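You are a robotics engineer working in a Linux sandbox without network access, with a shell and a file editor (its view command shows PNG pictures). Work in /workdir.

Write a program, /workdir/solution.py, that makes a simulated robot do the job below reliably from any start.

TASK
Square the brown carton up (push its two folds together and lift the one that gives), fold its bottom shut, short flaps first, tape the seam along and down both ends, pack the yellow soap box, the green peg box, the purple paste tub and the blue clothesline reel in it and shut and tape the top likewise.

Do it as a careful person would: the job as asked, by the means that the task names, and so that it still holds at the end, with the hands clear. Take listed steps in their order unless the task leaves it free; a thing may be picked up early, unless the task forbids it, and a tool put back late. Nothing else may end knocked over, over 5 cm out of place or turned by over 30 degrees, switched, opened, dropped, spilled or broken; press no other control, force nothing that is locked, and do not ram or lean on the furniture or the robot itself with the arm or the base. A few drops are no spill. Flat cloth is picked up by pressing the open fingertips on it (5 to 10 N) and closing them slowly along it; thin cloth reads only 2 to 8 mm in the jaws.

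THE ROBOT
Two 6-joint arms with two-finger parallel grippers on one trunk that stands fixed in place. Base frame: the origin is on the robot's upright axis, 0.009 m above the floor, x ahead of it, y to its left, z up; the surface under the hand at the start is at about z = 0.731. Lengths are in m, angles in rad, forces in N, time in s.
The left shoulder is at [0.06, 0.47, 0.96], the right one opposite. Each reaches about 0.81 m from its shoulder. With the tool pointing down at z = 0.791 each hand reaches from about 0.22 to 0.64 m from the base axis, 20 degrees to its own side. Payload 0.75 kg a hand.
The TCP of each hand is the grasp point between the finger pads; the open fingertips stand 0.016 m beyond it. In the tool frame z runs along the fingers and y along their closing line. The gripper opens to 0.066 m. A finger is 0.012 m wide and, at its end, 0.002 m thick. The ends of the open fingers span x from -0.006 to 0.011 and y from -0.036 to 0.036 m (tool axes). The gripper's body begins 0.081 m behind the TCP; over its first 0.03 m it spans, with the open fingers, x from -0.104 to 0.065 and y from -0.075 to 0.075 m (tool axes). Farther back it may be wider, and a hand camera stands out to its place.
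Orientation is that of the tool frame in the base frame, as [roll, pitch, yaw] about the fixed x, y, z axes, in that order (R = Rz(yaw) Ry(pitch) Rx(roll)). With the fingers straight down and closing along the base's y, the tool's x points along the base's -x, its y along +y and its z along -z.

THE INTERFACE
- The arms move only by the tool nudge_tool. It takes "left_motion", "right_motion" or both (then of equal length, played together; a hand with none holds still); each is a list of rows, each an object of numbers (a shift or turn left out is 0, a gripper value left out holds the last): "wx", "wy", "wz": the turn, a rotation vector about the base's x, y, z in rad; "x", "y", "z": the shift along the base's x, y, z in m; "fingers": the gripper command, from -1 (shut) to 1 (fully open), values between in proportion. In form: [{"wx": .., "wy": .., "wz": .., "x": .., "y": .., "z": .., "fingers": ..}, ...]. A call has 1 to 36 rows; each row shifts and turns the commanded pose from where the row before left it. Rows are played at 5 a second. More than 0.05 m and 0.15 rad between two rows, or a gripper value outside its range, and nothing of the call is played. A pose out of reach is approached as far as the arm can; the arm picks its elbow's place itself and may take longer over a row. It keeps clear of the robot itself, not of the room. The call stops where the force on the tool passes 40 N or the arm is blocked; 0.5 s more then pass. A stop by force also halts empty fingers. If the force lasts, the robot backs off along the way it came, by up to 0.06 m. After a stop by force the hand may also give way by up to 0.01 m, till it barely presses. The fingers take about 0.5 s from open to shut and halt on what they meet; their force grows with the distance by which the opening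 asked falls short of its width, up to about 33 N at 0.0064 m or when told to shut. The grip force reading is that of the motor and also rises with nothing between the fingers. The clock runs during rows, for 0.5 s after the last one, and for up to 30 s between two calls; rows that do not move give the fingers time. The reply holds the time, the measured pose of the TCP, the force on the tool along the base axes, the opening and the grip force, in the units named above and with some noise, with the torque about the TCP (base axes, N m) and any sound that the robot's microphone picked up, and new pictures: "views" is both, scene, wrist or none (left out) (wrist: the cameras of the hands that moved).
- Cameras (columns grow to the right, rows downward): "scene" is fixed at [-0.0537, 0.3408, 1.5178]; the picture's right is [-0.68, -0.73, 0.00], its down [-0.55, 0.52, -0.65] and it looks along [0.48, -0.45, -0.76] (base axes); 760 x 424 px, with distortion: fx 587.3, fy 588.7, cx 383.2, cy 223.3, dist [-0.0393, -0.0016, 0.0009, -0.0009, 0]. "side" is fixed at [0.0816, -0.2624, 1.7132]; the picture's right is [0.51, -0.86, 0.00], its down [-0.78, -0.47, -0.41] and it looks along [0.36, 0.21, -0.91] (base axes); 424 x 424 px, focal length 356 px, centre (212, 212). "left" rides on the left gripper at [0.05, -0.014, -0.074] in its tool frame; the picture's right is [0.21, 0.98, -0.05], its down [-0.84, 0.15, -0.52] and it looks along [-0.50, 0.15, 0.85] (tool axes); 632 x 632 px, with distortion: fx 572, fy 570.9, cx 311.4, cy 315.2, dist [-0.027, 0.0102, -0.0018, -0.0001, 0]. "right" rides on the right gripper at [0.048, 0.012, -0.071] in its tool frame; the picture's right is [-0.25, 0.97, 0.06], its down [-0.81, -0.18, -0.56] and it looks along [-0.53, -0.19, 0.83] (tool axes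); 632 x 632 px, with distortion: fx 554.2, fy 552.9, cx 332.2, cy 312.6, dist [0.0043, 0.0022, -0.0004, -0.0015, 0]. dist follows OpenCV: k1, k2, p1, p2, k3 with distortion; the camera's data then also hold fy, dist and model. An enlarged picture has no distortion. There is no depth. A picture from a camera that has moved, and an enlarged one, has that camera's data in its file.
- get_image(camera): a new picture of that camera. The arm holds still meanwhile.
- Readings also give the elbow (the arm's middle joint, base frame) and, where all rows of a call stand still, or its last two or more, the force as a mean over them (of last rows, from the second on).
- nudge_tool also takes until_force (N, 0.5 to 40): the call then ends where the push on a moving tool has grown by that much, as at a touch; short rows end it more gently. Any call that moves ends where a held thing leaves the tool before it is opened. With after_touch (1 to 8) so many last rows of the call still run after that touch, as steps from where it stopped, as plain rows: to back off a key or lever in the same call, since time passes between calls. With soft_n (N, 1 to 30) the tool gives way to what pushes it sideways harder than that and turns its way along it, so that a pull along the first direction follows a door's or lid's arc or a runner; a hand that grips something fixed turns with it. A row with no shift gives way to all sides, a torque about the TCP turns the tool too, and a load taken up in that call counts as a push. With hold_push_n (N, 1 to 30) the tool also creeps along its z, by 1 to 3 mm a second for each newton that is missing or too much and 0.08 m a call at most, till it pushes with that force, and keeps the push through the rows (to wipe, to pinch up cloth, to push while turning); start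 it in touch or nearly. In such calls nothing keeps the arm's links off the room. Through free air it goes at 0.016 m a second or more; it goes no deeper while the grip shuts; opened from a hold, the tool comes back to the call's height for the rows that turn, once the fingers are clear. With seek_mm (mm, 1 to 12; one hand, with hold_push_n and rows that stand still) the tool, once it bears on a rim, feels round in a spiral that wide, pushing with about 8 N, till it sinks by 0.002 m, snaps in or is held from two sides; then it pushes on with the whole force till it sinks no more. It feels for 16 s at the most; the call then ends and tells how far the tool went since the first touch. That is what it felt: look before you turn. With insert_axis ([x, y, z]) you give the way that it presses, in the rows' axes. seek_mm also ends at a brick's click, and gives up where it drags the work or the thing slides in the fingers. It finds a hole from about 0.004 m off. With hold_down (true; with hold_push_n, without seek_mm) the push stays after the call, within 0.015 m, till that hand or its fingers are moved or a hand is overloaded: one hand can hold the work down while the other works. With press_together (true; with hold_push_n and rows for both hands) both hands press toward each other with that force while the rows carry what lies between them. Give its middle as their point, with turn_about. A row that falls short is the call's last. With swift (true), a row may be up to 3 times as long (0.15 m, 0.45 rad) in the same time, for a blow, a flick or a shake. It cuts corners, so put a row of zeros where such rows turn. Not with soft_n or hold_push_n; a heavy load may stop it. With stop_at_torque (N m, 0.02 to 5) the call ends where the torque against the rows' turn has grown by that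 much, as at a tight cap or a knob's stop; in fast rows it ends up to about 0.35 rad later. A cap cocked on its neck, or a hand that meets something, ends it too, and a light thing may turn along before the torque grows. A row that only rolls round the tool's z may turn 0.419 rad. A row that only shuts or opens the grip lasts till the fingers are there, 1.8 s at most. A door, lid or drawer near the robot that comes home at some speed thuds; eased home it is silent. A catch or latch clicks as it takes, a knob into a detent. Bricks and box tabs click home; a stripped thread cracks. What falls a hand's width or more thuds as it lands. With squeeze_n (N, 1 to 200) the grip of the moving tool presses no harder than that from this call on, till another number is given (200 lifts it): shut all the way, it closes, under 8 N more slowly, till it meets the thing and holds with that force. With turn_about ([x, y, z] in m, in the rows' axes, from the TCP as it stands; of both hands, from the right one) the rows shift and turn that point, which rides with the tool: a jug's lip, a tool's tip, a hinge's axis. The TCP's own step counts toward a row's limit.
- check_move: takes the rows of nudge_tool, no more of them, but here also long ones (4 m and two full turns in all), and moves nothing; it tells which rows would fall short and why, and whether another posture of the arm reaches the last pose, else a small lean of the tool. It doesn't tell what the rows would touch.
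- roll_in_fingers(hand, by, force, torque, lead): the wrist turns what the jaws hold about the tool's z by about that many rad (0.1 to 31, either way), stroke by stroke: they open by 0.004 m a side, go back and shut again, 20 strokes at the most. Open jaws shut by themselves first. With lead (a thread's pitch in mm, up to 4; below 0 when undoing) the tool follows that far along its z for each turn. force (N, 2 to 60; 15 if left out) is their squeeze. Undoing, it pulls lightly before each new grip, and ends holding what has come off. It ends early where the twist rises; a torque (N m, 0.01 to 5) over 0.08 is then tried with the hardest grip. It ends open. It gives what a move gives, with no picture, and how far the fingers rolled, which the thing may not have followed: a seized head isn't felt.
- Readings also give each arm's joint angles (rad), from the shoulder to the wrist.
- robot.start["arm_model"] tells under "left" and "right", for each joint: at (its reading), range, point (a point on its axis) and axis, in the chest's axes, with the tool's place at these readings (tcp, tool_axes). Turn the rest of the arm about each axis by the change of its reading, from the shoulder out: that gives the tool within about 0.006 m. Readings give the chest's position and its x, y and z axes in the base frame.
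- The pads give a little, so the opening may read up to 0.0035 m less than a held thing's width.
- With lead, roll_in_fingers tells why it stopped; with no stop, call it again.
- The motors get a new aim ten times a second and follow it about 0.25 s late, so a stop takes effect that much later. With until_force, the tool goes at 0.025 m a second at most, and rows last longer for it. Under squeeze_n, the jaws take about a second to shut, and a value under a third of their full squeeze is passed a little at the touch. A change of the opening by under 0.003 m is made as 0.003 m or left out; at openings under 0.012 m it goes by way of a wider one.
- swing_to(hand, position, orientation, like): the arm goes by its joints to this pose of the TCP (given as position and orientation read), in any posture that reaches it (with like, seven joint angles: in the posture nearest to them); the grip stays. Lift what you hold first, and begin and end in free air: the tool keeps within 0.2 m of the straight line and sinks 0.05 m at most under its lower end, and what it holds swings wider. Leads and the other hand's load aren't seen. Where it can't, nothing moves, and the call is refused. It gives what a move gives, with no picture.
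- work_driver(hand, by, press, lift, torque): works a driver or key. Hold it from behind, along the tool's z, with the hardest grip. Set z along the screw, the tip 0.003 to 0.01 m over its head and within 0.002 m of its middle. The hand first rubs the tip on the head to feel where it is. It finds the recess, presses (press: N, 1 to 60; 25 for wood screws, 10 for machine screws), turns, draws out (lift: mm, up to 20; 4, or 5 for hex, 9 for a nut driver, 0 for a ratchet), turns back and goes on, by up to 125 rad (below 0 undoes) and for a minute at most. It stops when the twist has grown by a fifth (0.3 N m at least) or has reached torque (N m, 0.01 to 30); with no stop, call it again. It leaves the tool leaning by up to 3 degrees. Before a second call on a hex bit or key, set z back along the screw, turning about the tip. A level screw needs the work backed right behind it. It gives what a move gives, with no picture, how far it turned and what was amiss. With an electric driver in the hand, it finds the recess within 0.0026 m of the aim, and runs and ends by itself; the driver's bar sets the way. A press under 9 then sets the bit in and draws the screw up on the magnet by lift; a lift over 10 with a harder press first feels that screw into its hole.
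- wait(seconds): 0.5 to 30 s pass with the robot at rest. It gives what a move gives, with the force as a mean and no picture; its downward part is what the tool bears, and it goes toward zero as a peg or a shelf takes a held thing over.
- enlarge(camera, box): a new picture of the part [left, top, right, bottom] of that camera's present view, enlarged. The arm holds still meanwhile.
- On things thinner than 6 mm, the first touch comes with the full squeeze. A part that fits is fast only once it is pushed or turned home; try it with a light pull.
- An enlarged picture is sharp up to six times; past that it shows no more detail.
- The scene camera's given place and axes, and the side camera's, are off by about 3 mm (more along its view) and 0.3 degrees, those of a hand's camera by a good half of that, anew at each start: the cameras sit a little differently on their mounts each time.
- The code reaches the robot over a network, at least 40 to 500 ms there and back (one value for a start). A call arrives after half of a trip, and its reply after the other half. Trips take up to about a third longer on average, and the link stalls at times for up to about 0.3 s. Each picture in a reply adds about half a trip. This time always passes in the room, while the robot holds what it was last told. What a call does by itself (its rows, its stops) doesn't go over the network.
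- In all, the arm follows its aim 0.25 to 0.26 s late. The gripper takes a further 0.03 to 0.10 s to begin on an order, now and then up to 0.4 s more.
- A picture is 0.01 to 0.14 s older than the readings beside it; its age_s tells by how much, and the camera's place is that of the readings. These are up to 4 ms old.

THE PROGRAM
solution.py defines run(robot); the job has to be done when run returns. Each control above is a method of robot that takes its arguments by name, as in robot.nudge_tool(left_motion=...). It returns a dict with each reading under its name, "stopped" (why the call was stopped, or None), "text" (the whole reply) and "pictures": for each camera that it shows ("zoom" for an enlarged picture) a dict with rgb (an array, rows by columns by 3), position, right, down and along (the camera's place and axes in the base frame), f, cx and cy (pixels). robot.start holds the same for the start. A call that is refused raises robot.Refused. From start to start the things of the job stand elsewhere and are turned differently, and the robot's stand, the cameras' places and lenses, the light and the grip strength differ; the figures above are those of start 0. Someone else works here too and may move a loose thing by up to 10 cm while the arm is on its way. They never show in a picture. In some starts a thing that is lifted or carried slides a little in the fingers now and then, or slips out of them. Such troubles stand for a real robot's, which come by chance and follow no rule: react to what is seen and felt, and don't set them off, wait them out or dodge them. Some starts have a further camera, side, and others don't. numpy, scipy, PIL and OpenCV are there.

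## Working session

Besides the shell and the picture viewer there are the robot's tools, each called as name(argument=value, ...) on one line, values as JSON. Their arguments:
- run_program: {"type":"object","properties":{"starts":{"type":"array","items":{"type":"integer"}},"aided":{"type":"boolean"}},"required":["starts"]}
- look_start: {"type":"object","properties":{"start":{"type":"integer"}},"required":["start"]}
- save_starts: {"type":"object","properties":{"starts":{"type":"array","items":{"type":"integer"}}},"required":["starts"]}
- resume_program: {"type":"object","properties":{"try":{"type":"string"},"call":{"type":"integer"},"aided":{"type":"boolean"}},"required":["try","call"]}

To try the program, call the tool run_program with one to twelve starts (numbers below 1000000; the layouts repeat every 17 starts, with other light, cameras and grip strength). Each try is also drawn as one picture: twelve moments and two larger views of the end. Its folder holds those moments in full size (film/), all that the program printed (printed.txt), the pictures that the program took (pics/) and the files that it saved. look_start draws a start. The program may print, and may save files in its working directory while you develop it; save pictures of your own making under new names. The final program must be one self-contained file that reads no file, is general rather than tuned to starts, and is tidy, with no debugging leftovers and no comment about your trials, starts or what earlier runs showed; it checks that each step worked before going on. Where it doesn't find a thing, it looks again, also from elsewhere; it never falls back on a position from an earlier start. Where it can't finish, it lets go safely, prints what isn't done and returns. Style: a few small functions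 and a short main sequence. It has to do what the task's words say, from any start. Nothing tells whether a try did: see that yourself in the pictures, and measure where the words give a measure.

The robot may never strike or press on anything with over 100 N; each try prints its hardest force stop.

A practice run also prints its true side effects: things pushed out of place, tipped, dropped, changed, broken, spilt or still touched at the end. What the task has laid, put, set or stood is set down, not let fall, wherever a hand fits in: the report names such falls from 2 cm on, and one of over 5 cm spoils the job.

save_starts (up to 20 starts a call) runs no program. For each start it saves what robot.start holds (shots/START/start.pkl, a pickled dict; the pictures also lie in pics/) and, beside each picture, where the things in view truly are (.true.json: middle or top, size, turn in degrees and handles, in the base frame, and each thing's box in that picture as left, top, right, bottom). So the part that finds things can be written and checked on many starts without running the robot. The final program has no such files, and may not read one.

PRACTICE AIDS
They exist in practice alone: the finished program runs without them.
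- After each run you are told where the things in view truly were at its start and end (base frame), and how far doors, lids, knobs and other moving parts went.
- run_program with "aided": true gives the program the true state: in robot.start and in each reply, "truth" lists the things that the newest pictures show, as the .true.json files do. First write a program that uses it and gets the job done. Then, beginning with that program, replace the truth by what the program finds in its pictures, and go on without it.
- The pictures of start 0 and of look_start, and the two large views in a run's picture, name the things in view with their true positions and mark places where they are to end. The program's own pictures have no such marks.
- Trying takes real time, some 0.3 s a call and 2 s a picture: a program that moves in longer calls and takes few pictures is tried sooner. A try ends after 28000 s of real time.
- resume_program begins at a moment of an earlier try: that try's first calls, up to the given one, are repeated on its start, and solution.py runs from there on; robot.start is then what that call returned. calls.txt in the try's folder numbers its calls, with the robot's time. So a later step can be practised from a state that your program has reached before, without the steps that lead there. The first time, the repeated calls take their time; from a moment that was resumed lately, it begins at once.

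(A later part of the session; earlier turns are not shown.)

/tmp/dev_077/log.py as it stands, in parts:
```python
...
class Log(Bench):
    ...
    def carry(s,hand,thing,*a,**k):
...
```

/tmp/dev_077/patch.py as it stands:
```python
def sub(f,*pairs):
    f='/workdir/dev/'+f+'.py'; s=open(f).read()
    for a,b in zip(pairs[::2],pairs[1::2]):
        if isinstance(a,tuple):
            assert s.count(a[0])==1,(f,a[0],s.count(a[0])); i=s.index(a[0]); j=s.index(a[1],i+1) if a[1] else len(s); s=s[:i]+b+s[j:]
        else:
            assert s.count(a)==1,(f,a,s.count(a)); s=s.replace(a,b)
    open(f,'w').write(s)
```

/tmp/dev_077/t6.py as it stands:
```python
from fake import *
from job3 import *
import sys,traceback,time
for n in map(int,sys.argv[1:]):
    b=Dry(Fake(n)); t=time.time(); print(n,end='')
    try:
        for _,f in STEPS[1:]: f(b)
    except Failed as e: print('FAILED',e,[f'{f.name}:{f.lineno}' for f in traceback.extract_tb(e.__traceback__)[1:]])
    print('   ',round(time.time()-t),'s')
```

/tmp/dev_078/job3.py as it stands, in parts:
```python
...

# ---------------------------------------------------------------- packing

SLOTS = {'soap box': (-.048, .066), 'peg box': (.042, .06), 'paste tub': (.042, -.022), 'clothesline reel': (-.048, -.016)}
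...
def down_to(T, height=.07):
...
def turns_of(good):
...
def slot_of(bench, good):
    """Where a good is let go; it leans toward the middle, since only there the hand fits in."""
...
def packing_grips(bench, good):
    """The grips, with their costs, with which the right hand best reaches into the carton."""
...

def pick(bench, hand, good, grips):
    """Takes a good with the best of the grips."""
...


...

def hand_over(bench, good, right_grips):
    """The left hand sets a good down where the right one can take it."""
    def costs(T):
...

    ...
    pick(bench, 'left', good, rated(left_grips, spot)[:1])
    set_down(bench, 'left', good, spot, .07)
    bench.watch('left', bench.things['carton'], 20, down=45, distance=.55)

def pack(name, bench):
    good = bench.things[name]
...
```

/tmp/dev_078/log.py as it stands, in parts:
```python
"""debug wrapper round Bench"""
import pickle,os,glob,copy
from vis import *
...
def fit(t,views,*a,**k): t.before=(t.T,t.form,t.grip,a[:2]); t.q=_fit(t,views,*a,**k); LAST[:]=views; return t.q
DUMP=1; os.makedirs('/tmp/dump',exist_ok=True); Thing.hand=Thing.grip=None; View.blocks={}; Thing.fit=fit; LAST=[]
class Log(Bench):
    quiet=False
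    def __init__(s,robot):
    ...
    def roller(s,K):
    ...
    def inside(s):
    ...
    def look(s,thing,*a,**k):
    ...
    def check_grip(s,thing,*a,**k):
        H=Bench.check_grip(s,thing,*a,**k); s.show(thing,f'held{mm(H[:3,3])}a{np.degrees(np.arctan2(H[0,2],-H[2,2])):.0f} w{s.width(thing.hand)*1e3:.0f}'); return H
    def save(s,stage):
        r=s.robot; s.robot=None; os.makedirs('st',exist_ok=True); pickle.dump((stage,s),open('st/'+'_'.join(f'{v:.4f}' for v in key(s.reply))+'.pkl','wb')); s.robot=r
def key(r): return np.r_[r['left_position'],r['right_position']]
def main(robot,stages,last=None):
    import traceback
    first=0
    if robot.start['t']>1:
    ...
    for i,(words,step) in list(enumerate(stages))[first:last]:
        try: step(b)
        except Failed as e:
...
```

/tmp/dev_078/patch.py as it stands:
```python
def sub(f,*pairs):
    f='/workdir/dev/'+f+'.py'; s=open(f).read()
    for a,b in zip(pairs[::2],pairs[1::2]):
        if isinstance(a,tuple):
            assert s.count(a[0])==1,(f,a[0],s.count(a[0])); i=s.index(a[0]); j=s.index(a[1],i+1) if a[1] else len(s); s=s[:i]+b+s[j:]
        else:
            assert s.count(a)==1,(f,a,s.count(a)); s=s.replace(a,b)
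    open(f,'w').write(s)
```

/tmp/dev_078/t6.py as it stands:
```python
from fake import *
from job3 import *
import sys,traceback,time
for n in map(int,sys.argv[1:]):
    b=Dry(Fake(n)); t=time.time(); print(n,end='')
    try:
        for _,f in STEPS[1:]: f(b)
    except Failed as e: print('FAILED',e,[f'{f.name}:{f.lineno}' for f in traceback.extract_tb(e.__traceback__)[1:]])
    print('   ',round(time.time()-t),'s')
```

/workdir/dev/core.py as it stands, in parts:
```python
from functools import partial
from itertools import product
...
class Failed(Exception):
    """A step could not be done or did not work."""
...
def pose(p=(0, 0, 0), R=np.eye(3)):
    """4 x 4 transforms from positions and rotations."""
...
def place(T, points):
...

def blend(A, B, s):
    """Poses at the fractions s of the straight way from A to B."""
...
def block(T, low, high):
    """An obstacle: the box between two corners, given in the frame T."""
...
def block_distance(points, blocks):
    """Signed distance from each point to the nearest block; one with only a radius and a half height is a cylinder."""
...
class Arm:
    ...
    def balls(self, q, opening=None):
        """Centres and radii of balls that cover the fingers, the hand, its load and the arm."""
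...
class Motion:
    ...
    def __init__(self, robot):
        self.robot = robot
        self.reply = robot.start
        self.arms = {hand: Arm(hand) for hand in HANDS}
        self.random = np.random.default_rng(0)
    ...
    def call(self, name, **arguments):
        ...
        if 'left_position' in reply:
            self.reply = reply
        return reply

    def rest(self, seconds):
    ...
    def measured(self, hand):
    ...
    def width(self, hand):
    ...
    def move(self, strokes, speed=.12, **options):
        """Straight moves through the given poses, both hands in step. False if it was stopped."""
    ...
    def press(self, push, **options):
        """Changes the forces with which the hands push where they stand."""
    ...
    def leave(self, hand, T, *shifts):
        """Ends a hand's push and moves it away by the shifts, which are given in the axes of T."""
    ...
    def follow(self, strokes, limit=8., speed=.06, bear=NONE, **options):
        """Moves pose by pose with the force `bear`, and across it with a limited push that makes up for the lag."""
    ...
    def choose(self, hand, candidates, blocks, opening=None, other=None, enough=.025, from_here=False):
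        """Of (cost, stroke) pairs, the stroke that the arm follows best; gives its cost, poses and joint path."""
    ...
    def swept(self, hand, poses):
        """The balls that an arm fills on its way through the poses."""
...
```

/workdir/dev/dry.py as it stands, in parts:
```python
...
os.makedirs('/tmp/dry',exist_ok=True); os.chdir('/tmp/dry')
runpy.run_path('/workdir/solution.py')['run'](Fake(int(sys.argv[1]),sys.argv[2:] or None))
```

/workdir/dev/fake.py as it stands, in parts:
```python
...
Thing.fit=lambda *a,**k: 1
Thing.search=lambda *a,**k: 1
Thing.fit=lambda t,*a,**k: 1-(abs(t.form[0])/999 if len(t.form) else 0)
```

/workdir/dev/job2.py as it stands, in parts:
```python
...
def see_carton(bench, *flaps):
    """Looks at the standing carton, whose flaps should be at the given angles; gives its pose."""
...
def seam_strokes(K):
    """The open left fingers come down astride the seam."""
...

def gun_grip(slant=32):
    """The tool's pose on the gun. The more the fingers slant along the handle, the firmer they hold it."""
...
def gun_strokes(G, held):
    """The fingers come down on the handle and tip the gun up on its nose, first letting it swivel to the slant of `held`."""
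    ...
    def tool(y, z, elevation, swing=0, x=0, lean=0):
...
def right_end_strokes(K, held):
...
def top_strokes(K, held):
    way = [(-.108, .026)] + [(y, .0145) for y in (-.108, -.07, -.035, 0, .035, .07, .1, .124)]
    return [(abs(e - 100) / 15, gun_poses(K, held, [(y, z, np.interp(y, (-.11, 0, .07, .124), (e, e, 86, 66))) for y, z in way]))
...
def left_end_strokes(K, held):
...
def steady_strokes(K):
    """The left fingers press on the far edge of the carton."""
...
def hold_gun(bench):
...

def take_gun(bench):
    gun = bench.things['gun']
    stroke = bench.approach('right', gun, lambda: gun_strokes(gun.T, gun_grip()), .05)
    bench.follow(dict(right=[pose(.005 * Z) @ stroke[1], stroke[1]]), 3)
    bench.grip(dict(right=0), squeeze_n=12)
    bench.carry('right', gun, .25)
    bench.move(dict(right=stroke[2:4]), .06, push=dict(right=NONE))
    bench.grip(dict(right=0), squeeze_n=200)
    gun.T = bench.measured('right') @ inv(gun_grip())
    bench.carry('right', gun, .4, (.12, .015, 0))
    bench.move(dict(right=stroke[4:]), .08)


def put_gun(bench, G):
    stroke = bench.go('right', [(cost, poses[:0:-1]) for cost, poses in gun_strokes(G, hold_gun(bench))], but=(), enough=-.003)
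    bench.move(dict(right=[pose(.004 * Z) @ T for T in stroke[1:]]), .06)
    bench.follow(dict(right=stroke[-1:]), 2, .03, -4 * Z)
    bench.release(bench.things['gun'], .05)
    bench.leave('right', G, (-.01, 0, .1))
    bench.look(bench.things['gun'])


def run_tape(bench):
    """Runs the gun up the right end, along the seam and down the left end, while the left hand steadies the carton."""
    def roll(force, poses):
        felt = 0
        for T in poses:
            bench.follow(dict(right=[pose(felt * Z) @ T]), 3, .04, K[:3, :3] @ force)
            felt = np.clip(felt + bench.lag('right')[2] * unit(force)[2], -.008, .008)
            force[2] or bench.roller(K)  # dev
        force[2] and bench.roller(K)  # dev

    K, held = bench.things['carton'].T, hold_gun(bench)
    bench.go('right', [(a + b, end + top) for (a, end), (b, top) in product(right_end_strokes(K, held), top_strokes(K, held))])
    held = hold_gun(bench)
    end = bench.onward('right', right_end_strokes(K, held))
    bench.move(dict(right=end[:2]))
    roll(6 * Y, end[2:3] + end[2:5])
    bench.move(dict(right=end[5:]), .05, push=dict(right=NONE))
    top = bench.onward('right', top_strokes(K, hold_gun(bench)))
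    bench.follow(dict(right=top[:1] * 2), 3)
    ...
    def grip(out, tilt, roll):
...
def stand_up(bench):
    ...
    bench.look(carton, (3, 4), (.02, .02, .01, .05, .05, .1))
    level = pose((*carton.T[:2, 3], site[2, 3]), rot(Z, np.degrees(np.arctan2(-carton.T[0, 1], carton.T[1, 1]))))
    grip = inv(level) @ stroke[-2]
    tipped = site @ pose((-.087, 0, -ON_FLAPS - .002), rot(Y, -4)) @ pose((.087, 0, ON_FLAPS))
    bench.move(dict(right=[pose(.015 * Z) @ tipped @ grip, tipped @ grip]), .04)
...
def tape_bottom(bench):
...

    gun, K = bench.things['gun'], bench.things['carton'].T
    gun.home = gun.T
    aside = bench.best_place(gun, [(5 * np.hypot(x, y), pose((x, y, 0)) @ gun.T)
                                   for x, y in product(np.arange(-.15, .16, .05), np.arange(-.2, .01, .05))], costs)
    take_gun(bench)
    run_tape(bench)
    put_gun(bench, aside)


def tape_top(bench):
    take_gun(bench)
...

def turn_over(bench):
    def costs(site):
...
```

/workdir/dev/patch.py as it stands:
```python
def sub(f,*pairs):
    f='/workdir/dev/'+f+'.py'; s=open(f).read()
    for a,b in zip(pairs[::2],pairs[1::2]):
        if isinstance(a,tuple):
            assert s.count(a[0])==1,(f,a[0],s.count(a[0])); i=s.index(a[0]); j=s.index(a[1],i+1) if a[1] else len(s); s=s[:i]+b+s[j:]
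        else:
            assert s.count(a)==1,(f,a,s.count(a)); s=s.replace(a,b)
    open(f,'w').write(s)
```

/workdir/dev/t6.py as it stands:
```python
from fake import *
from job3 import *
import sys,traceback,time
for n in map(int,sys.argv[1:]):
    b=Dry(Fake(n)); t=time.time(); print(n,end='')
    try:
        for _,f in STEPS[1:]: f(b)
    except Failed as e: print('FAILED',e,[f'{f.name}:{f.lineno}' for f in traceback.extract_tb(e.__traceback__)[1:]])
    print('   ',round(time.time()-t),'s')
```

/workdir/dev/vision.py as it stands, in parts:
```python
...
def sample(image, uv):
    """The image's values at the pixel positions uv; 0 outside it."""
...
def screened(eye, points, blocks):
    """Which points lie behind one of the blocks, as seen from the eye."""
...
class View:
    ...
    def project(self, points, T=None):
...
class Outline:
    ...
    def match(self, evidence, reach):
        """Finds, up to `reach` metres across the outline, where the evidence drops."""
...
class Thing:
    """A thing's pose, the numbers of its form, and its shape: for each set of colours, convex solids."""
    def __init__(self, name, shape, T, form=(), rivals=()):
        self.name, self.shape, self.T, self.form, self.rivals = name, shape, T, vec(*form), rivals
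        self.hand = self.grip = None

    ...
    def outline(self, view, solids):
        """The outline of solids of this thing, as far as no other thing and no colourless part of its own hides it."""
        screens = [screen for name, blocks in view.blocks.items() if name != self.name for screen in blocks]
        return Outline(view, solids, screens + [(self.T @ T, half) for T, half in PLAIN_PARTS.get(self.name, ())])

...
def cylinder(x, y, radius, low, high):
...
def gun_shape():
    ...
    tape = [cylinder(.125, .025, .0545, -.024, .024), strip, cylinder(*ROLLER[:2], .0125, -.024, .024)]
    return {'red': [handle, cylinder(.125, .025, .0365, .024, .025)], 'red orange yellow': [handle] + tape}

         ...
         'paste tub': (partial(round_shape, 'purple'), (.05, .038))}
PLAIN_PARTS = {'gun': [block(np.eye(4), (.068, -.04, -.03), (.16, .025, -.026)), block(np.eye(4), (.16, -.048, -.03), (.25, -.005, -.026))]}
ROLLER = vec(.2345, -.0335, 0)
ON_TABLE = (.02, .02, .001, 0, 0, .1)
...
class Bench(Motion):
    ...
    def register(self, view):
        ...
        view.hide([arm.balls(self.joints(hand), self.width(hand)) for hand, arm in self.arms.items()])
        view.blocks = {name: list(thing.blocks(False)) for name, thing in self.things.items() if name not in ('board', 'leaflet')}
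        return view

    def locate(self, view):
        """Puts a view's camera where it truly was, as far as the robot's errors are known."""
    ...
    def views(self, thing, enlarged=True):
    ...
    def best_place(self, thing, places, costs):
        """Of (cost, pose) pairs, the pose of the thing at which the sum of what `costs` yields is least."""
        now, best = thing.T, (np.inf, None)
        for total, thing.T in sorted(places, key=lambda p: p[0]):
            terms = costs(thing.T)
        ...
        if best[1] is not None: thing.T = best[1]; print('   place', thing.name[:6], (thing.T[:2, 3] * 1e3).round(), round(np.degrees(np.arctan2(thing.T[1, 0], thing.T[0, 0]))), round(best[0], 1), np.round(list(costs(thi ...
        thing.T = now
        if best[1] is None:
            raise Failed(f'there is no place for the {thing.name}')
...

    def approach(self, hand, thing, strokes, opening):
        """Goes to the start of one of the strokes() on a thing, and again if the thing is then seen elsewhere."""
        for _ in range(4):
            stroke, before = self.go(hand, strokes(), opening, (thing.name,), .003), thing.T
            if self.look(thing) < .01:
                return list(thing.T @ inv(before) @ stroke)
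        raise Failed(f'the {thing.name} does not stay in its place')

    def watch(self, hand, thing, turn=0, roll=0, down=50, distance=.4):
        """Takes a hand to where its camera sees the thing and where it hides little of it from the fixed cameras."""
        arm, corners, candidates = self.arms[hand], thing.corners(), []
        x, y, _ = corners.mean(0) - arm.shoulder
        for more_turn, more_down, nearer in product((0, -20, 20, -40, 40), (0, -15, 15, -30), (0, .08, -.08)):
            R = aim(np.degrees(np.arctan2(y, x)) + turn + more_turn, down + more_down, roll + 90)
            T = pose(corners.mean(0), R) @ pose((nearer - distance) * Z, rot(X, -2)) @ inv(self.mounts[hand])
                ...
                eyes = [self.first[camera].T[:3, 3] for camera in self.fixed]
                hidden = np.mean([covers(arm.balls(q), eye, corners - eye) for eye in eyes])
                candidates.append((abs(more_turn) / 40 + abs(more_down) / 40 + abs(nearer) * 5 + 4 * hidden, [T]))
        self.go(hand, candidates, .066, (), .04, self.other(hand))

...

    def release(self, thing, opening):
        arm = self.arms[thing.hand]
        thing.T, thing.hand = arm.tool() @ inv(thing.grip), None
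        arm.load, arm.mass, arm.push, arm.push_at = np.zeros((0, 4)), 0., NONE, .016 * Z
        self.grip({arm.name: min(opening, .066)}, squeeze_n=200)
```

View /workdir/pics/a.png

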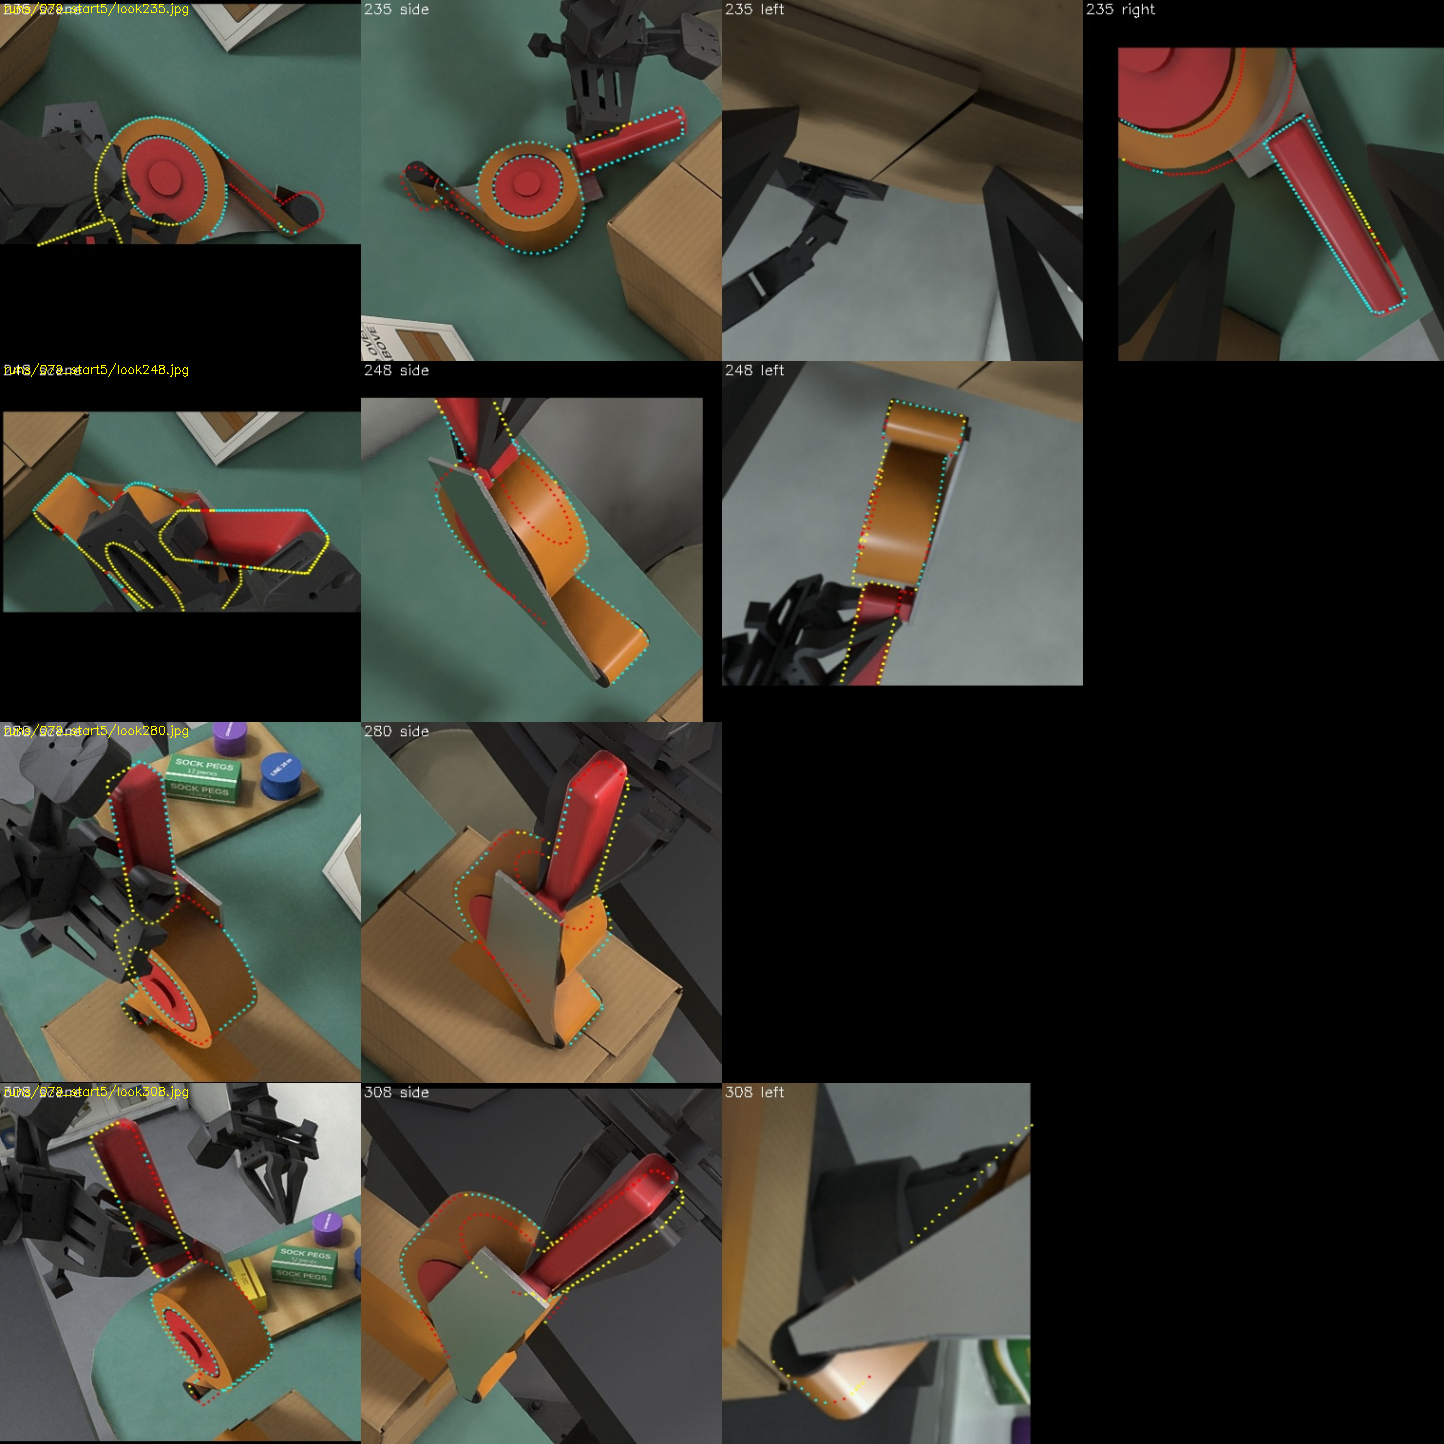

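```bash
cd /workdir; cat > /tmp/p.py <<'E'
import sys; sys.path.insert(0,'/workdir/dev')
from patch import sub
sub('core',
'from functools','from contextlib import suppress\nfrom functools',
'def blend(A','''def heading(T):
    return np.degrees(np.arctan2(-T[0, 1], T[1, 1]))


def level(T, height):
    """The upright pose over or under T at the given height."""
    return pose((*T[:2, 3], height), rot(Z, heading(T)))


def blend(A''',
'        self.reply = robot.start\n',"        self.reply, self.heard = robot.start, ''\n",
'''            self.reply = reply
''','''            self.reply = reply
        self.heard += str(reply.get('heard', ''))
''')
sub('vision',
("PLAIN_PARTS = {","ROLLER = vec("),
"""SCREENS = {'gun': [block(pose(), low, high) for low, high in (((.068, -.04, -.03), (.16, .025, -.026)),
                                                              ((.16, -.048, -.03), (.25, -.005, -.026)),
                                                              ((.088, -.012, -.022), (.162, .062, .022)))]}
""",
'PLAIN_PARTS.get','SCREENS.get','no other thing and no colourless part of its own hides it','neither other things nor its own parts hide it',
'cylinder(.125, .025, .0365, .024, .025)]','*(cylinder(.125, .025, .0365, z, z + .001) for z in (-.025, .024))]',
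'self.hand = self.grip = None','self.hand = self.grip = self.home = None',
('    def approach(self','    def watch'),
'''    def approach(self, hand, thing, strokes, opening):
        """Goes to the start of one of the strokes() on a thing, and again if the thing is then seen elsewhere."""
        for _ in range(4):
            stroke, before = self.go(hand, strokes(), opening, (thing.name,), .003), thing.T
            try:
                if self.look(thing) < .01:
                    return list(thing.T @ inv(before) @ stroke)
            except Failed:
                self.find(hand, thing, .14, range(-45, 46, 9))
        raise Failed(f'the {thing.name} does not stay in its place')

''',
"        view.blocks = {name: list(thing.blocks(False)) for name, thing in self.things.items() if name not in ('board', 'leaflet')}\n","        view.blocks = self.screens()\n",
'    def locate(self','''    def screens(self):
        """The blocks of each thing that may hide another."""
        return {name: list(thing.blocks(False)) for name, thing in self.things.items() if name not in ('board', 'leaflet')}

    def locate(self''',
'''        x, y, _ = corners.mean(0) - arm.shoulder
''','''        x, y, _ = corners.mean(0) - arm.shoulder
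        screens = [screen for name, blocks in self.screens().items() if name != thing.name for screen in blocks]
''',
'''for eye in eyes])
''','''for eye in eyes])
                hidden += screened(place(T, self.mounts[hand][:3, 3]), corners, screens).mean()
''',
('    def release(self','        arm.load, arm.mass, arm.push'),'''    def release(self, thing, opening, height):
        """Lets go of a thing, which comes to stand at the given height."""
        arm = self.arms[thing.hand]
        thing.T, thing.hand = level(arm.tool() @ inv(thing.grip), height), None
''')
sub('job2',
('def take_gun','# ------------------------------------------------'),
'''def take_gun(bench):
    gun = bench.things['gun']
    for _ in range(3):
        stroke = bench.approach('right', gun, lambda: gun_strokes(gun.T, gun_grip()), .05)
        bench.follow(dict(right=[pose(.035 * Z) @ stroke[1]]), 3)
        if bench.follow(dict(right=[pose(.005 * Z) @ stroke[1], stroke[1]]), 3, .04) and norm(bench.lag('right')) < .01:
            bench.grip(dict(right=0), squeeze_n=12)
            if .018 < bench.width('right') < .034:
                break
        bench.grip(dict(right=.05), squeeze_n=200)
        bench.leave('right', pose(), .08 * Z)
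    else:
        raise Failed('the gun cannot be gripped')
    gun.home = gun.T if gun.home is None else gun.home
    bench.carry('right', gun, .25)
    bench.move(dict(right=stroke[2:4]), .06, push=dict(right=NONE))
    bench.grip(dict(right=0), squeeze_n=200)
    gun.T = bench.measured('right') @ inv(gun_grip())
    bench.carry('right', gun, .4, (.12, .015, 0))
    bench.move(dict(right=stroke[4:]), .08)


def put_gun(bench, G):
    gun = bench.things['gun']
    stroke = bench.go('right', [(cost, poses[:0:-1]) for cost, poses in gun_strokes(G, hold_gun(bench))], but=(), enough=-.003)
    bench.move(dict(right=[pose(.004 * Z) @ T for T in stroke[1:]]), .05)
    bench.follow(dict(right=stroke[-1:]), 2, .03, -4 * Z)
    bench.release(gun, .05, G[2, 3])
    bench.leave('right', G, .09 * Z)


def roll(bench, normal, force, poses):
    """Leads the roller through the poses on a face; where no tape is heard to unroll, it presses harder."""
    sunk = more = 0
    for T in poses:
        bench.heard = ''
        for more in np.arange(max(more - .5, 0), 5, 1.5):
            bench.follow(dict(right=[pose(-sunk * Z) @ T]), 3, .04, (force + more) * normal)
            sunk = np.clip(sunk - bench.lag('right')[2] * normal[2], -.008, .008)
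            if 'rip' in bench.heard:
                break
        print(f'+{more}', end=' ')  # dev
    bench.roller(bench.things['carton'].T)  # dev


def run_tape(bench):
    """Runs the gun up the right end, along the seam and down the left end, while the left hand steadies the carton."""
    K, held = bench.things['carton'].T, hold_gun(bench)
    bench.go('right', [(a + b, end + top) for (a, end), (b, top) in product(right_end_strokes(K, held), top_strokes(K, held))])
    end = bench.onward('right', right_end_strokes(K, hold_gun(bench)))
    bench.move(dict(right=end[:2]))
    roll(bench, K[:3, 1], 6, end[2:5])
    bench.move(dict(right=end[5:]), .05, push=dict(right=NONE))
    top = bench.onward('right', top_strokes(K, hold_gun(bench)))
    bench.follow(dict(right=top[:1] * 2), 3)
    roll(bench, -Z, 5, top[1:5])
    bench.leave('left', K, (0, 0, .04), (.12, .15, .1))
    roll(bench, -Z, 5, top[5:-2])
    K = see_carton(bench)
    end = bench.onward('right', left_end_strokes(K, hold_gun(bench)))
    steady = bench.go('left', steady_strokes(K), .01, enough=.025, other=bench.swept('right', top[-2:] + end[:-1]))
    bench.follow(dict(left=steady[1:]), 3)
    bench.press(dict(left=bench.arms['left'].push - 14 * Z))
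    roll(bench, -Z, 4.5, top[-2:])
    bench.move(dict(right=end[:1]), .05, push=dict(right=NONE))
    bench.follow(dict(right=end[1:2]), 2, .05)
    roll(bench, -K[:3, 1], 4.5, end[2:5])
    bench.move(dict(right=end[5:6]), .05, push=dict(right=NONE))
    bench.move(dict(right=end[6:7]), .05)
    bench.leave('left', K, (0, 0, .04), (.12, .15, .1))
    bench.move(dict(right=end[7:]), .08)


def check_tape(bench):
    """All along the seam and down both ends, some camera must show more orange than on the card at either side."""
    carton = bench.things['carton']
    for hand, turn in (('right', 40), ('left', 0)):
        end = Thing('end', partial(box_shape, 'orange'), carton.T @ pose((0, .13 * bench.arms[hand].side, -.05)), (.1, .002, .05))
        bench.watch(hand, end, turn, down=40, distance=.35)
    way = [(y, .003) for y in np.linspace(-.108, .108, 19)] + list(product((-.123, .123), (-.016, -.026, -.036)))
    points = place(see_carton(bench, 90, 90, 90), [[(x, y, z) for x in (-.05, -.012, .012, .05)] for y, z in way])
    tints = []
    for view in bench.views(carton):
        uv = view.project(points)
        seen = (sample(1. - view.hidden, uv) > .9) & ~screened(view.T[:3, 3], points, view.blocks['carton'])
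        tints.append(sample(view.chroma @ (.5, -.85), uv) @ (-.5, .5, .5, -.5) * seen.all(1))
        print('   tint', view.camera[:4], *np.int32(tints[-1] * 100)); cv2.imwrite(f'tape{bench.n}.jpg', view.rgb[..., ::-1])  # dev
    if np.max(tints, 0).min() < .12:
        raise Failed('the tape has a gap')


def tape(bench, rest):
    """Tapes the upper seam; rest() tells where the gun is laid afterwards."""
    if not bench.arms['left'].push.any():
        hold = bench.go('left', seam_strokes(see_carton(bench)), .066)
        bench.follow(dict(left=hold[1:]), 10)
        bench.press(dict(left=-10 * Z))
        see_carton(bench, 90, 90, 90)
    take_gun(bench)
    run_tape(bench)
    put_gun(bench, rest())
    check_tape(bench)


''',
('    way = [(-.108, .026)]','    return'),'    way = [(-.106, .026)] + [(y, .0145) for y in np.linspace(-.106, .124, 10)]\n',
'def gun_grip(slant=32)','def gun_grip(slant=30)',
("    level = pose((*carton","    tipped ="),"    grip = inv(level(carton.T, site[2, 3])) @ stroke[-2]\n",
("    gun, K = bench.things['gun'], bench","def turn_over"),
'''    gun, K = bench.things['gun'], bench.things['carton'].T
    shifts = [vec(x, y, 0) for x, y in product(np.arange(-.15, .16, .05), np.arange(-.2, .01, .05))]
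    tape(bench, lambda: bench.best_place(gun, [(5 * norm(shift), pose(shift) @ gun.home) for shift in shifts], costs))


def tape_top(bench):
    tape(bench, lambda: bench.things['gun'].home)


''')
sub('vision',"now, best = thing.T, (np.inf, None)\n","now, best, thing.hand = (thing.T, thing.hand), (np.inf, None), None\n","        thing.T = now\n","        thing.T, thing.hand = now\n")
sub('job3',
('def pick(','def hand_over'),
'''def ground(bench, T):
    """The height of the board or of the table under T."""
    over = block_distance(level(T, bench.table)[:3, 3], bench.things['board'].blocks()) < .001
    return bench.table + .012 * over


def is_packed(bench, good):
    corners = place(inv(bench.things['carton'].T), good.corners())
    return (np.abs(corners.mean(0)[:2]) < (.075, .11)).all() and corners[:, 2].max() < -.005


def find_good(bench, good):
    """Looks for a good that is not where it should be, with the nearer hand first."""
    last = level(good.T, bench.table + .006)
    for hand in HANDS[::1 if last[1, 3] > 0 else -1]:
        with suppress(Failed):
            good.T = last
            bench.find(hand, good, .3, range(0, 180, 15))
            good.T = level(good.T, ground(bench, good.T))
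            return
    raise Failed(f'the {good.name} is not to be seen')


def pick(bench, hand, good, grips):
    """Takes a good with the best of the grips."""
    stroke = bench.approach(hand, good, lambda: [(cost, down_to(good.T @ grip)) for cost, grip in grips], .066)
    good.home = level(good.T, ground(bench, good.T))
    low = good.home @ inv(good.T) @ stroke[1]
    if not bench.follow({hand: [pose(.03 * Z) @ low, low]}, 2, .05) or norm(bench.lag(hand)) > .012:
        raise Failed(f'the fingers do not get round the {good.name}')
    bench.grip({hand: 0}, squeeze_n=10)
    if abs(bench.width(hand) - good.form[-2]) > .01:
        raise Failed(f'the {good.name} is not between the fingers')
    bench.carry(hand, good, .1)
    bench.move({hand: stroke[:1]}, .08, push={hand: NONE})
    bench.check_grip(good)


def set_down(bench, good, T, height, turns=(0,)):
    """Lowers the held good from a height to the pose T and lets go."""
    hand, blocks = good.hand, bench.room('carton', *GOODS) + list(bench.things['carton'].blocks(False))
    strokes = [(0, down_to(T @ pose(R=rot(Z, turn)) @ good.grip, height)) for turn in turns]
    stroke = bench.choose(hand, strokes, blocks, bench.width(hand), None, .008)[1]
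    if stroke is None:
        raise Failed(f'the {hand} hand cannot set the {good.name} down')
    goal = bench.go(hand, [(0, stroke)], enough=-1)[1] @ inv(good.grip)
    low = goal @ bench.check_grip(good)
    bench.follow({hand: [pose(z * Z) @ low for z in np.linspace(height, 0, int(height / .05) + 2)] + [low]}, 2, .08)
    bench.press({hand: NONE})
    bench.release(good, bench.width(hand) + .012, T[2, 3])
    bench.move({hand: [low @ pose(-.025 * Z), pose(height * Z) @ low @ pose(-.01 * Z)]}, .08)


''',
"set_down(bench, 'left', good, spot, .07)","set_down(bench, good, spot, .07)",
('def pack(',None),
'''def put_in(bench, good):
    grips = packing_grips(bench, good)
    if bench.rate('right', [(cost, down_to(good.T @ grip)) for cost, grip in grips], .066, (good.name,), .003) > grips[0][0] + 1.5:
        hand_over(bench, good, grips)
    pick(bench, 'right', good, grips)
    see_carton(bench)
    set_down(bench, good, slot_of(bench, good), .21, turns_of(good))
    good.T = level(good.T, bench.table + .009)
    bench.watch('right', good, down=80, distance=.38)
    bench.look(good, spread=(.02, .02, .003, .05, .05, .1))
    bench.inside()  # dev


def pack(name, bench):
    good = bench.things[name]
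    if good.home is not None:
        find_good(bench, good)
    if not is_packed(bench, good):
        good.home = good.T
        put_in(bench, good)
    if not is_packed(bench, good):
        raise Failed(f'the {name} is not in the carton')


# ---------------------------------------------------------------- the job

STEPS = [('finding the things', survey), ('squaring the carton up', square_up), ('standing it bottom up', stand_up),
         ('folding the bottom shut', fold_shut), ('taping the bottom', tape_bottom), ('turning the carton upright', turn_over),
         *[(f'packing the {name}', partial(pack, name)) for name in SLOTS],
         ('folding the top shut', fold_shut), ('taping the top', tape_top)]


def let_go(bench):
    """Sets down what is held where it came from, and draws the hands back."""
    for thing in bench.things.values():
        with suppress(Failed):
            if thing.hand and thing.name in GOODS:
                bench.check_grip(thing)
                set_down(bench, thing, thing.home, .07)
            elif thing.hand:
                put_gun(bench, thing.home)
        if thing.hand and bench.width(thing.hand) < .012:
            bench.release(thing, .02, thing.home[2, 3])
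    for hand, arm in bench.arms.items():
        with suppress(Failed):
            if not arm.mass:
                bench.grip({hand: min(bench.width(hand) + .015, .066)}, squeeze_n=200)
            if gap(arm.balls(arm.q), bench.room()) < .02:
                bench.leave(hand, pose(), .02 * Z - .06 * bench.tool(hand)[:3, 2])


def attempt(bench, step, tries=3):
    """Does a step, and again if it did not work; gives what went wrong at the last try, or None."""
    for _ in range(tries):
        try:
            return step(bench)
        except (Failed, bench.robot.Refused) as error:
            trouble = error
            bench.failed(error)  # dev
            let_go(bench)
    return trouble


def run(robot):
    bench = Bench(robot)
    for i, (_, step) in enumerate(STEPS):
        trouble = attempt(bench, step)
        if trouble:
            print(f'Stopped because {trouble}. Not done:', '; '.join(words for words, _ in STEPS[i:]))
            return
''')
sub('log',
("        try: step(b)","        b.save"),"""        if attempt(b,step,tries): print('FAILED',b.n,words); print('FAILED',b.n,words,file=out); return
""",
"def main(robot,stages,last=None):\n    import traceback\n","def main(robot,stages,last=None,tries=3):\n    from job3 import attempt\n    out=sys.stdout; sys.stdout=open('log.txt','w',1); Log.out=out\n",
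"import pickle,","import traceback,sys,pickle,","Thing.hand=Thing.grip=None","Thing.hand=Thing.grip=Thing.home=None",
"    def save(s","""    def failed(s,e):
        for f in (sys.stdout,s.out): print('!!',s.n,e,[f'{f.name}:{f.lineno}' for f in traceback.extract_tb(e.__traceback__)[1:]],file=f)
    def save(s""")
sub('fake',"Thing.search=","import job2; job2.check_tape=lambda b: b.watch('right',b.things['carton'])\nThing.search=")
E
python3 /tmp/p.py; cat > dev/build.py <<'E'
import re,sys
out=['"""Squares a flat carton up, shuts and tapes its bottom, packs the goods in it, and shuts and tapes its top."""']
for f in 'core vision job1 job2 job3'.split():
    out+=[l for l in open(f'/workdir/dev/{f}.py').read().split('\n') if not re.match(r'from \w+ import \*',l) and not l.endswith('# dev')]
s=re.sub(r'\n{4,}','\n\n\n','\n'.join(out)); open(sys.argv[1] if sys.argv[1:] else '/workdir/solution.py','w').write(s); compile(s,'s','exec'); print(s.count('\n'),'lines')
E
cat > dev/stub <<'E'
#!/bin/bash
# stub LAST TRIES : dev solution.py
cat > /workdir/solution.py <<F
import sys; sys.path.insert(0,'/workdir/dev')
from log import main
import job3
def run(robot): main(robot,job3.STEPS,${1:-None},${2:-3})
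F
E
chmod +x dev/stub; dev/stub None 2; cd dev; python3 t6.py 5 | grep -v '^+'
```

```text
5   place carton [ 420. -210.] 20 5.3 [0.  0.1 0.1 0.  0.  0.1 0.1 0.  1.4 0.5 2.1 0.1 0. ]
FAILED the gun cannot be gripped ['tape_bottom:368', 'tape:269', 'take_gun:183']
    8 s
```

```bash
cd /workdir; cat > /tmp/p.py <<'E'
import sys; sys.path.insert(0,'/workdir/dev')
from patch import sub
sub('vision',"now, best, thing.hand = (thing.T, thing.hand), (np.inf, None), None\n","now, best = thing.T, (np.inf, None)\n","        thing.T, thing.hand = now\n","        thing.T = now\n")
sub('job2','rest() tells where the gun is laid afterwards','afterwards the gun is laid at `rest`','put_gun(bench, rest())','put_gun(bench, rest)',
'lambda: bench.best_place(gun, [(5 * norm(shift), pose(shift) @ gun.home)','bench.best_place(gun, [(5 * norm(shift), pose(shift) @ gun.T)',"lambda: bench.things['gun'].home","bench.things['gun'].home")
sub('fake',"s.arms[h].opening or .05","s.arms[h].opening or (.022 if s.tool(h)[1,3]<-.35 else .052)","return dict(s.robot.r,heard='rip')","s.heard='rip'; return s.robot.r")
E
python3 /tmp/p.py; cd dev; python3 t6.py 5 | sed 's/+0.0 //g'
```

```text
5   place carton [ 420. -210.] 20 5.3 [0.  0.1 0.1 0.  0.  0.1 0.1 0.  1.4 0.5 2.1 0.1 0. ]
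   place gun [ 417. -686.] -10 1.9 [0.  0.6 0.3]
   place carton [ 420. -210.] 15 6.0 [0.  0.1 0.1 1.6 0.1 3.2 0.  0.2 0.1 0.1 0.1]
   place soap b [360.   0.] -150 1.9 [0.  1.7 0.2]
   place peg bo [360.   0.] 0 1.7 [0.  1.6 0.1]
   place paste  [360.   0.] 0 1.6 [0.  1.  0.6]
   place clothe [360.   0.] 30 2.0 [0.  0.9 1.1]
    33 s
```

resume_program(try="078_start5", call=228, aided=true)

```text
start 5: the program crashed; ended at 536 s after 1 calls; force stops 0; side effects: parcel back bottom is still touched; parcel front bottom is still touched; picture: runs/080_start5/film.png
truly, at the start (base frame, m): brown carton middle [0.429, -0.085, 0.744], turned -92.0 degrees; yellow soap box middle [0.455, 0.213, 0.772], turned 85.0 degrees; brown carton inside top [0.385, -0.084, 0.831], turned -92.0 degrees; green peg box middle [0.558, 0.206, 0.774], turned -37.0 degrees; purple paste tub middle [0.629, 0.265, 0.774], turned 51.0 degrees; blue clothesline reel middle [0.656, 0.163, 0.774], turned 21.0 degrees; goods board middle [0.553, 0.207, 0.749], turned -85.0 degrees; brown carton left bottom flap middle [0.341, -0.047, 0.751], turned to 0.0 degrees (shut 90.0, open 0.0); brown carton front bottom flap middle [0.336, -0.082, 0.744], turned to 0.0 degrees (shut 90.0, open 0.0); brown carton back bottom flap middle [0.329, -0.252, 0.754], turned to 0.0 degrees (shut 90.0, open 0.0); brown carton left wall middle [0.431, -0.05, 0.751], turned to 2.0 degrees (shut 90.0, open 0.0); brown carton right bottom flap middle [0.332, -0.287, 0.747], turned to -0.0 degrees (shut 90.0, open 0.0); brown carton back wall middle [0.423, -0.255, 0.754], turned to 178.0 degrees (shut 90.0, open 0.0); brown carton left top flap middle [0.52, -0.054, 0.751], turned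 to 0.0 degrees (shut 90.0, open 0.0); brown carton front top flap middle [0.523, -0.089, 0.744], turned to 0.0 degrees (shut 90.0, open 0.0); brown carton back top flap middle [0.517, -0.259, 0.754], turned to 0.0 degrees (shut 90.0, open 0.0)
truly, at the end (base frame, m): brown carton middle [0.271, -0.259, 0.879], turned -73.0 degrees; yellow soap box middle [0.455, 0.213, 0.772], turned 85.0 degrees; brown carton inside top [0.354, -0.234, 0.923], turned -73.0 degrees; green peg box middle [0.558, 0.206, 0.774], turned -37.0 degrees; purple paste tub middle [0.629, 0.265, 0.774], turned 51.0 degrees; blue clothesline reel middle [0.656, 0.163, 0.774], turned 21.0 degrees; brown carton left bottom flap middle [0.331, -0.162, 0.926], turned to 90.0 degrees (shut 90.0, open 0.0); brown carton left wall middle [0.32, -0.121, 0.879], turned to 87.7 degrees (shut 90.0, open 0.0); brown carton front bottom flap middle [0.312, -0.247, 0.93], turned to 89.9 degrees (shut 90.0, open 0.0); brown carton right wall middle [0.391, -0.354, 0.879], turned to 87.7 degrees (shut 90.0, open 0.0); brown carton right bottom flap middle [0.38, -0.312, 0.923], turned to 93.8 degrees (shut 90.0, open 0.0); brown carton back bottom flap middle [0.398, -0.228, 0.929], turned to 90.3 degrees (shut 90.0, open 0.0); brown carton back wall middle [0.439, -0.215, 0.879], turned to 92.3 degrees (shut 90.0, open 0.0); brown carton left top flap middle [0.32, -0.121, 0.789], turned to -0.0 degrees (shut 90.0, open 0.0); brown carton right top flap middle [0.39, -0.354, 0.789], turned to 0.0 degrees (shut 90.0, open 0.0); brown carton front top flap middle [0.273, -0.259, 0.785], turned to 1.8 degrees (shut 90.0, open 0.0)
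truly, parts that move: brown carton left bottom flap turns from 90 (shut) to 0 (open) degrees: 0 at the start, 0 to 90 on the way, 90 at the end; brown carton front bottom flap turns from 90 (shut) to 0 (open) degrees: 0 at the start, 0 to 89.9 on the way, 89.9 at the end; brown carton back bottom flap turns from 90 (shut) to 0 (open) degrees: 0 at the start, 0 to 90.3 on the way, 90.3 at the end; brown carton left wall turns from 90 (shut) to 0 (open) degrees: 2 at the start, 2 to 87.7 on the way, 87.7 at the end; brown carton right bottom flap turns from 90 (shut) to 0 (open) degrees: -0 at the start, -0 to 93.8 on the way, 93.8 at the end; brown carton back wall turns from 90 (shut) to 0 (open) degrees: 178 at the start, 92.3 to 178 on the way, 92.3 at the end; brown carton left top flap turns from 90 (shut) to 0 (open) degrees: 0 at the start, 0 to 0 on the way, -0 at the end; brown carton front top flap turns from 90 (shut) to 0 (open) degrees: 0 at the start, 0 to 1.8 on the way, 1.8 at the end
Traceback (most recent call last):
  File "solution.py", line 4, in run
    def run(robot): main(robot,job3.STEPS,None,2)
                    ~~~~^^^^^^^^^^^^^^^^^^^^^^^^^
  File "/workdir/dev/log.py", line 76, in main
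    if attempt(b,step,tries): print('FAILED',b.n,words); print('FAILED',b.n,words,file=out); return
       ~~~~~~~^^^^^^^^^^^^^^
  File "/workdir/dev/job3.py", line 166, in attempt
    return step(bench)
  File "/workdir/dev/job2.py", line 368, in tape_bottom
    tape(bench, bench.best_place(gun, [(5 * norm(shift), pose(shift) @ gun.T) for shift in shifts], costs))
    ~~~~^^^^^^^^^^^^^^^^^^^^^^^^^^^^^^^^^^^^^^^^^^^^^^^^^^^^^^^^^^^^^^^^^^^^^^^^^^^^^^^^^^^^^^^^^^^^^^^^^^^
  File "/workdir/dev/job2.py", line 269, in tape
    take_gun(bench)
    ~~~~~~~~^^^^^^^
  File "/workdir/dev/job2.py", line 174, in take_gun
    stroke = bench.approach('right', gun, lambda: gun_strokes(gun.T, gun_grip()), .05)
  File "/workdir/dev/vision.py", line 417, in approach
    stroke, before = self.go(hand, strokes(), opening, (thing.name,), .003), thing.T
                     ~~~~~~~^^^^^^^^^^^^^^^^^^^^^^^^^^^^^^^^^^^^^^^^^^^^^^^
  File "/workdir/dev/vision.py", line 403, in go
    self.grip({hand: opening})
    ~~~~~~~~~^^^^^^^^^^^^^^^^^
  File "/workdir/dev/core.py", line 363, in grip
    if self.call('nudge_tool', **rows, **options)['stopped']:
       ~~~~~~~~~^^^^^^^^^^^^^^^^^^^^^^^^^^^^^^^^^
  File "/workdir/dev/log.py", line 19, in call
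    r=Bench.call(s,name,**k); s.n+=1; s.upd(r)
  File "/workdir/dev/core.py", line 232, in call
    self.heard += str(reply.get('heard', ''))
    ^^^^^^^^^^
AttributeError: 'Log' object has no attribute 'heard'. Did you mean: 'held'?
```

```bash
cd /workdir; cat runs/080*/log.txt | cut -c1-200
```

```text
   place gun [ 376. -681.] -10 1.8 [0.  0.6 0.2]
```

```bash
cd /workdir; sed -i "s/^    quiet=False/    heard=''/" dev/log.py; grep -n "heard=''" dev/log.py
```

```text
13:    heard=''
```

resume_program(try="078_start5", call=228, aided=true)

```text
start 5: the program ran to its end; ended at 894 s after 227 calls; force stops 0; side effects: none; picture: runs/081_start5/film.png
truly, at the start (base frame, m): brown carton middle [0.429, -0.085, 0.744], turned -92.0 degrees; yellow soap box middle [0.455, 0.213, 0.772], turned 85.0 degrees; brown carton inside top [0.385, -0.084, 0.831], turned -92.0 degrees; green peg box middle [0.558, 0.206, 0.774], turned -37.0 degrees; purple paste tub middle [0.629, 0.265, 0.774], turned 51.0 degrees; blue clothesline reel middle [0.656, 0.163, 0.774], turned 21.0 degrees; goods board middle [0.553, 0.207, 0.749], turned -85.0 degrees; brown carton left bottom flap middle [0.341, -0.047, 0.751], turned to 0.0 degrees (shut 90.0, open 0.0); brown carton front bottom flap middle [0.336, -0.082, 0.744], turned to 0.0 degrees (shut 90.0, open 0.0); brown carton back bottom flap middle [0.329, -0.252, 0.754], turned to 0.0 degrees (shut 90.0, open 0.0); brown carton left wall middle [0.431, -0.05, 0.751], turned to 2.0 degrees (shut 90.0, open 0.0); brown carton right bottom flap middle [0.332, -0.287, 0.747], turned to -0.0 degrees (shut 90.0, open 0.0); brown carton back wall middle [0.423, -0.255, 0.754], turned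 to 178.0 degrees (shut 90.0, open 0.0); brown carton left top flap middle [0.52, -0.054, 0.751], turned to 0.0 degrees (shut 90.0, open 0.0); brown carton front top flap middle [0.523, -0.089, 0.744], turned to 0.0 degrees (shut 90.0, open 0.0); brown carton back top flap middle [0.517, -0.259, 0.754], turned to 0.0 degrees (shut 90.0, open 0.0)
truly, at the end (base frame, m): brown carton middle [0.277, -0.265, 0.879], turned -70.0 degrees; yellow soap box middle [0.455, 0.213, 0.772], turned 85.0 degrees; brown carton inside top [0.359, -0.235, 0.923], turned -70.0 degrees; green peg box middle [0.558, 0.206, 0.774], turned -37.0 degrees; purple paste tub middle [0.629, 0.265, 0.774], turned 51.0 degrees; blue clothesline reel middle [0.656, 0.163, 0.774], turned 21.0 degrees; brown carton right wall middle [0.401, -0.353, 0.879], turned to 87.9 degrees (shut 90.0, open 0.0); brown carton left wall middle [0.318, -0.123, 0.879], turned to 87.9 degrees (shut 90.0, open 0.0); brown carton left bottom flap middle [0.331, -0.165, 0.926], turned to 89.9 degrees (shut 90.0, open 0.0); brown carton right bottom flap middle [0.388, -0.312, 0.923], turned to 93.7 degrees (shut 90.0, open 0.0); brown carton front bottom flap middle [0.318, -0.25, 0.929], turned to 90.2 degrees (shut 90.0, open 0.0); brown carton right top flap middle [0.401, -0.353, 0.789], turned to 0.0 degrees (shut 90.0, open 0.0); red tape gun middle [0.469, -0.678, 0.771], turned -2.0 degrees; brown carton left top flap middle [0.318, -0.123, 0.789], turned to -0.0 degrees (shut 90.0, open 0.0); brown carton back bottom flap middle [0.402, -0.226, 0.929], turned to 90.2 degrees (shut 90.0, open 0.0); brown carton front top flap middle [0.278, -0.264, 0.785], turned to 1.5 degrees (shut 90.0, open 0.0)
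truly, parts that move: brown carton left bottom flap turns from 90 (shut) to 0 (open) degrees: 0 at the start, 0 to 90 on the way, 89.9 at the end; brown carton front bottom flap turns from 90 (shut) to 0 (open) degrees: 0 at the start, 0 to 90.3 on the way, 90.2 at the end; brown carton back bottom flap turns from 90 (shut) to 0 (open) degrees: 0 at the start, 0 to 90.3 on the way, 90.2 at the end; brown carton left wall turns from 90 (shut) to 0 (open) degrees: 2 at the start, 2 to 87.9 on the way, 87.9 at the end; brown carton right bottom flap turns from 90 (shut) to 0 (open) degrees: -0 at the start, -0 to 93.8 on the way, 93.7 at the end; brown carton back wall turns from 90 (shut) to 0 (open) degrees: 178 at the start, 92.1 to 178 on the way, 92.1 at the end; brown carton left top flap turns from 90 (shut) to 0 (open) degrees: 0 at the start, 0 to 0 on the way, -0 at the end; brown carton front top flap turns from 90 (shut) to 0 (open) degrees: 0 at the start, 0 to 1.8 on the way, 1.5 at the end
!! 328 the tape has a gap ['tape_bottom:368', 'tape:272', 'check_tape:259']
!! 453 the tape has a gap ['tape_bottom:368', 'tape:272', 'check_tape:259']
FAILED 455 taping the bottom
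```

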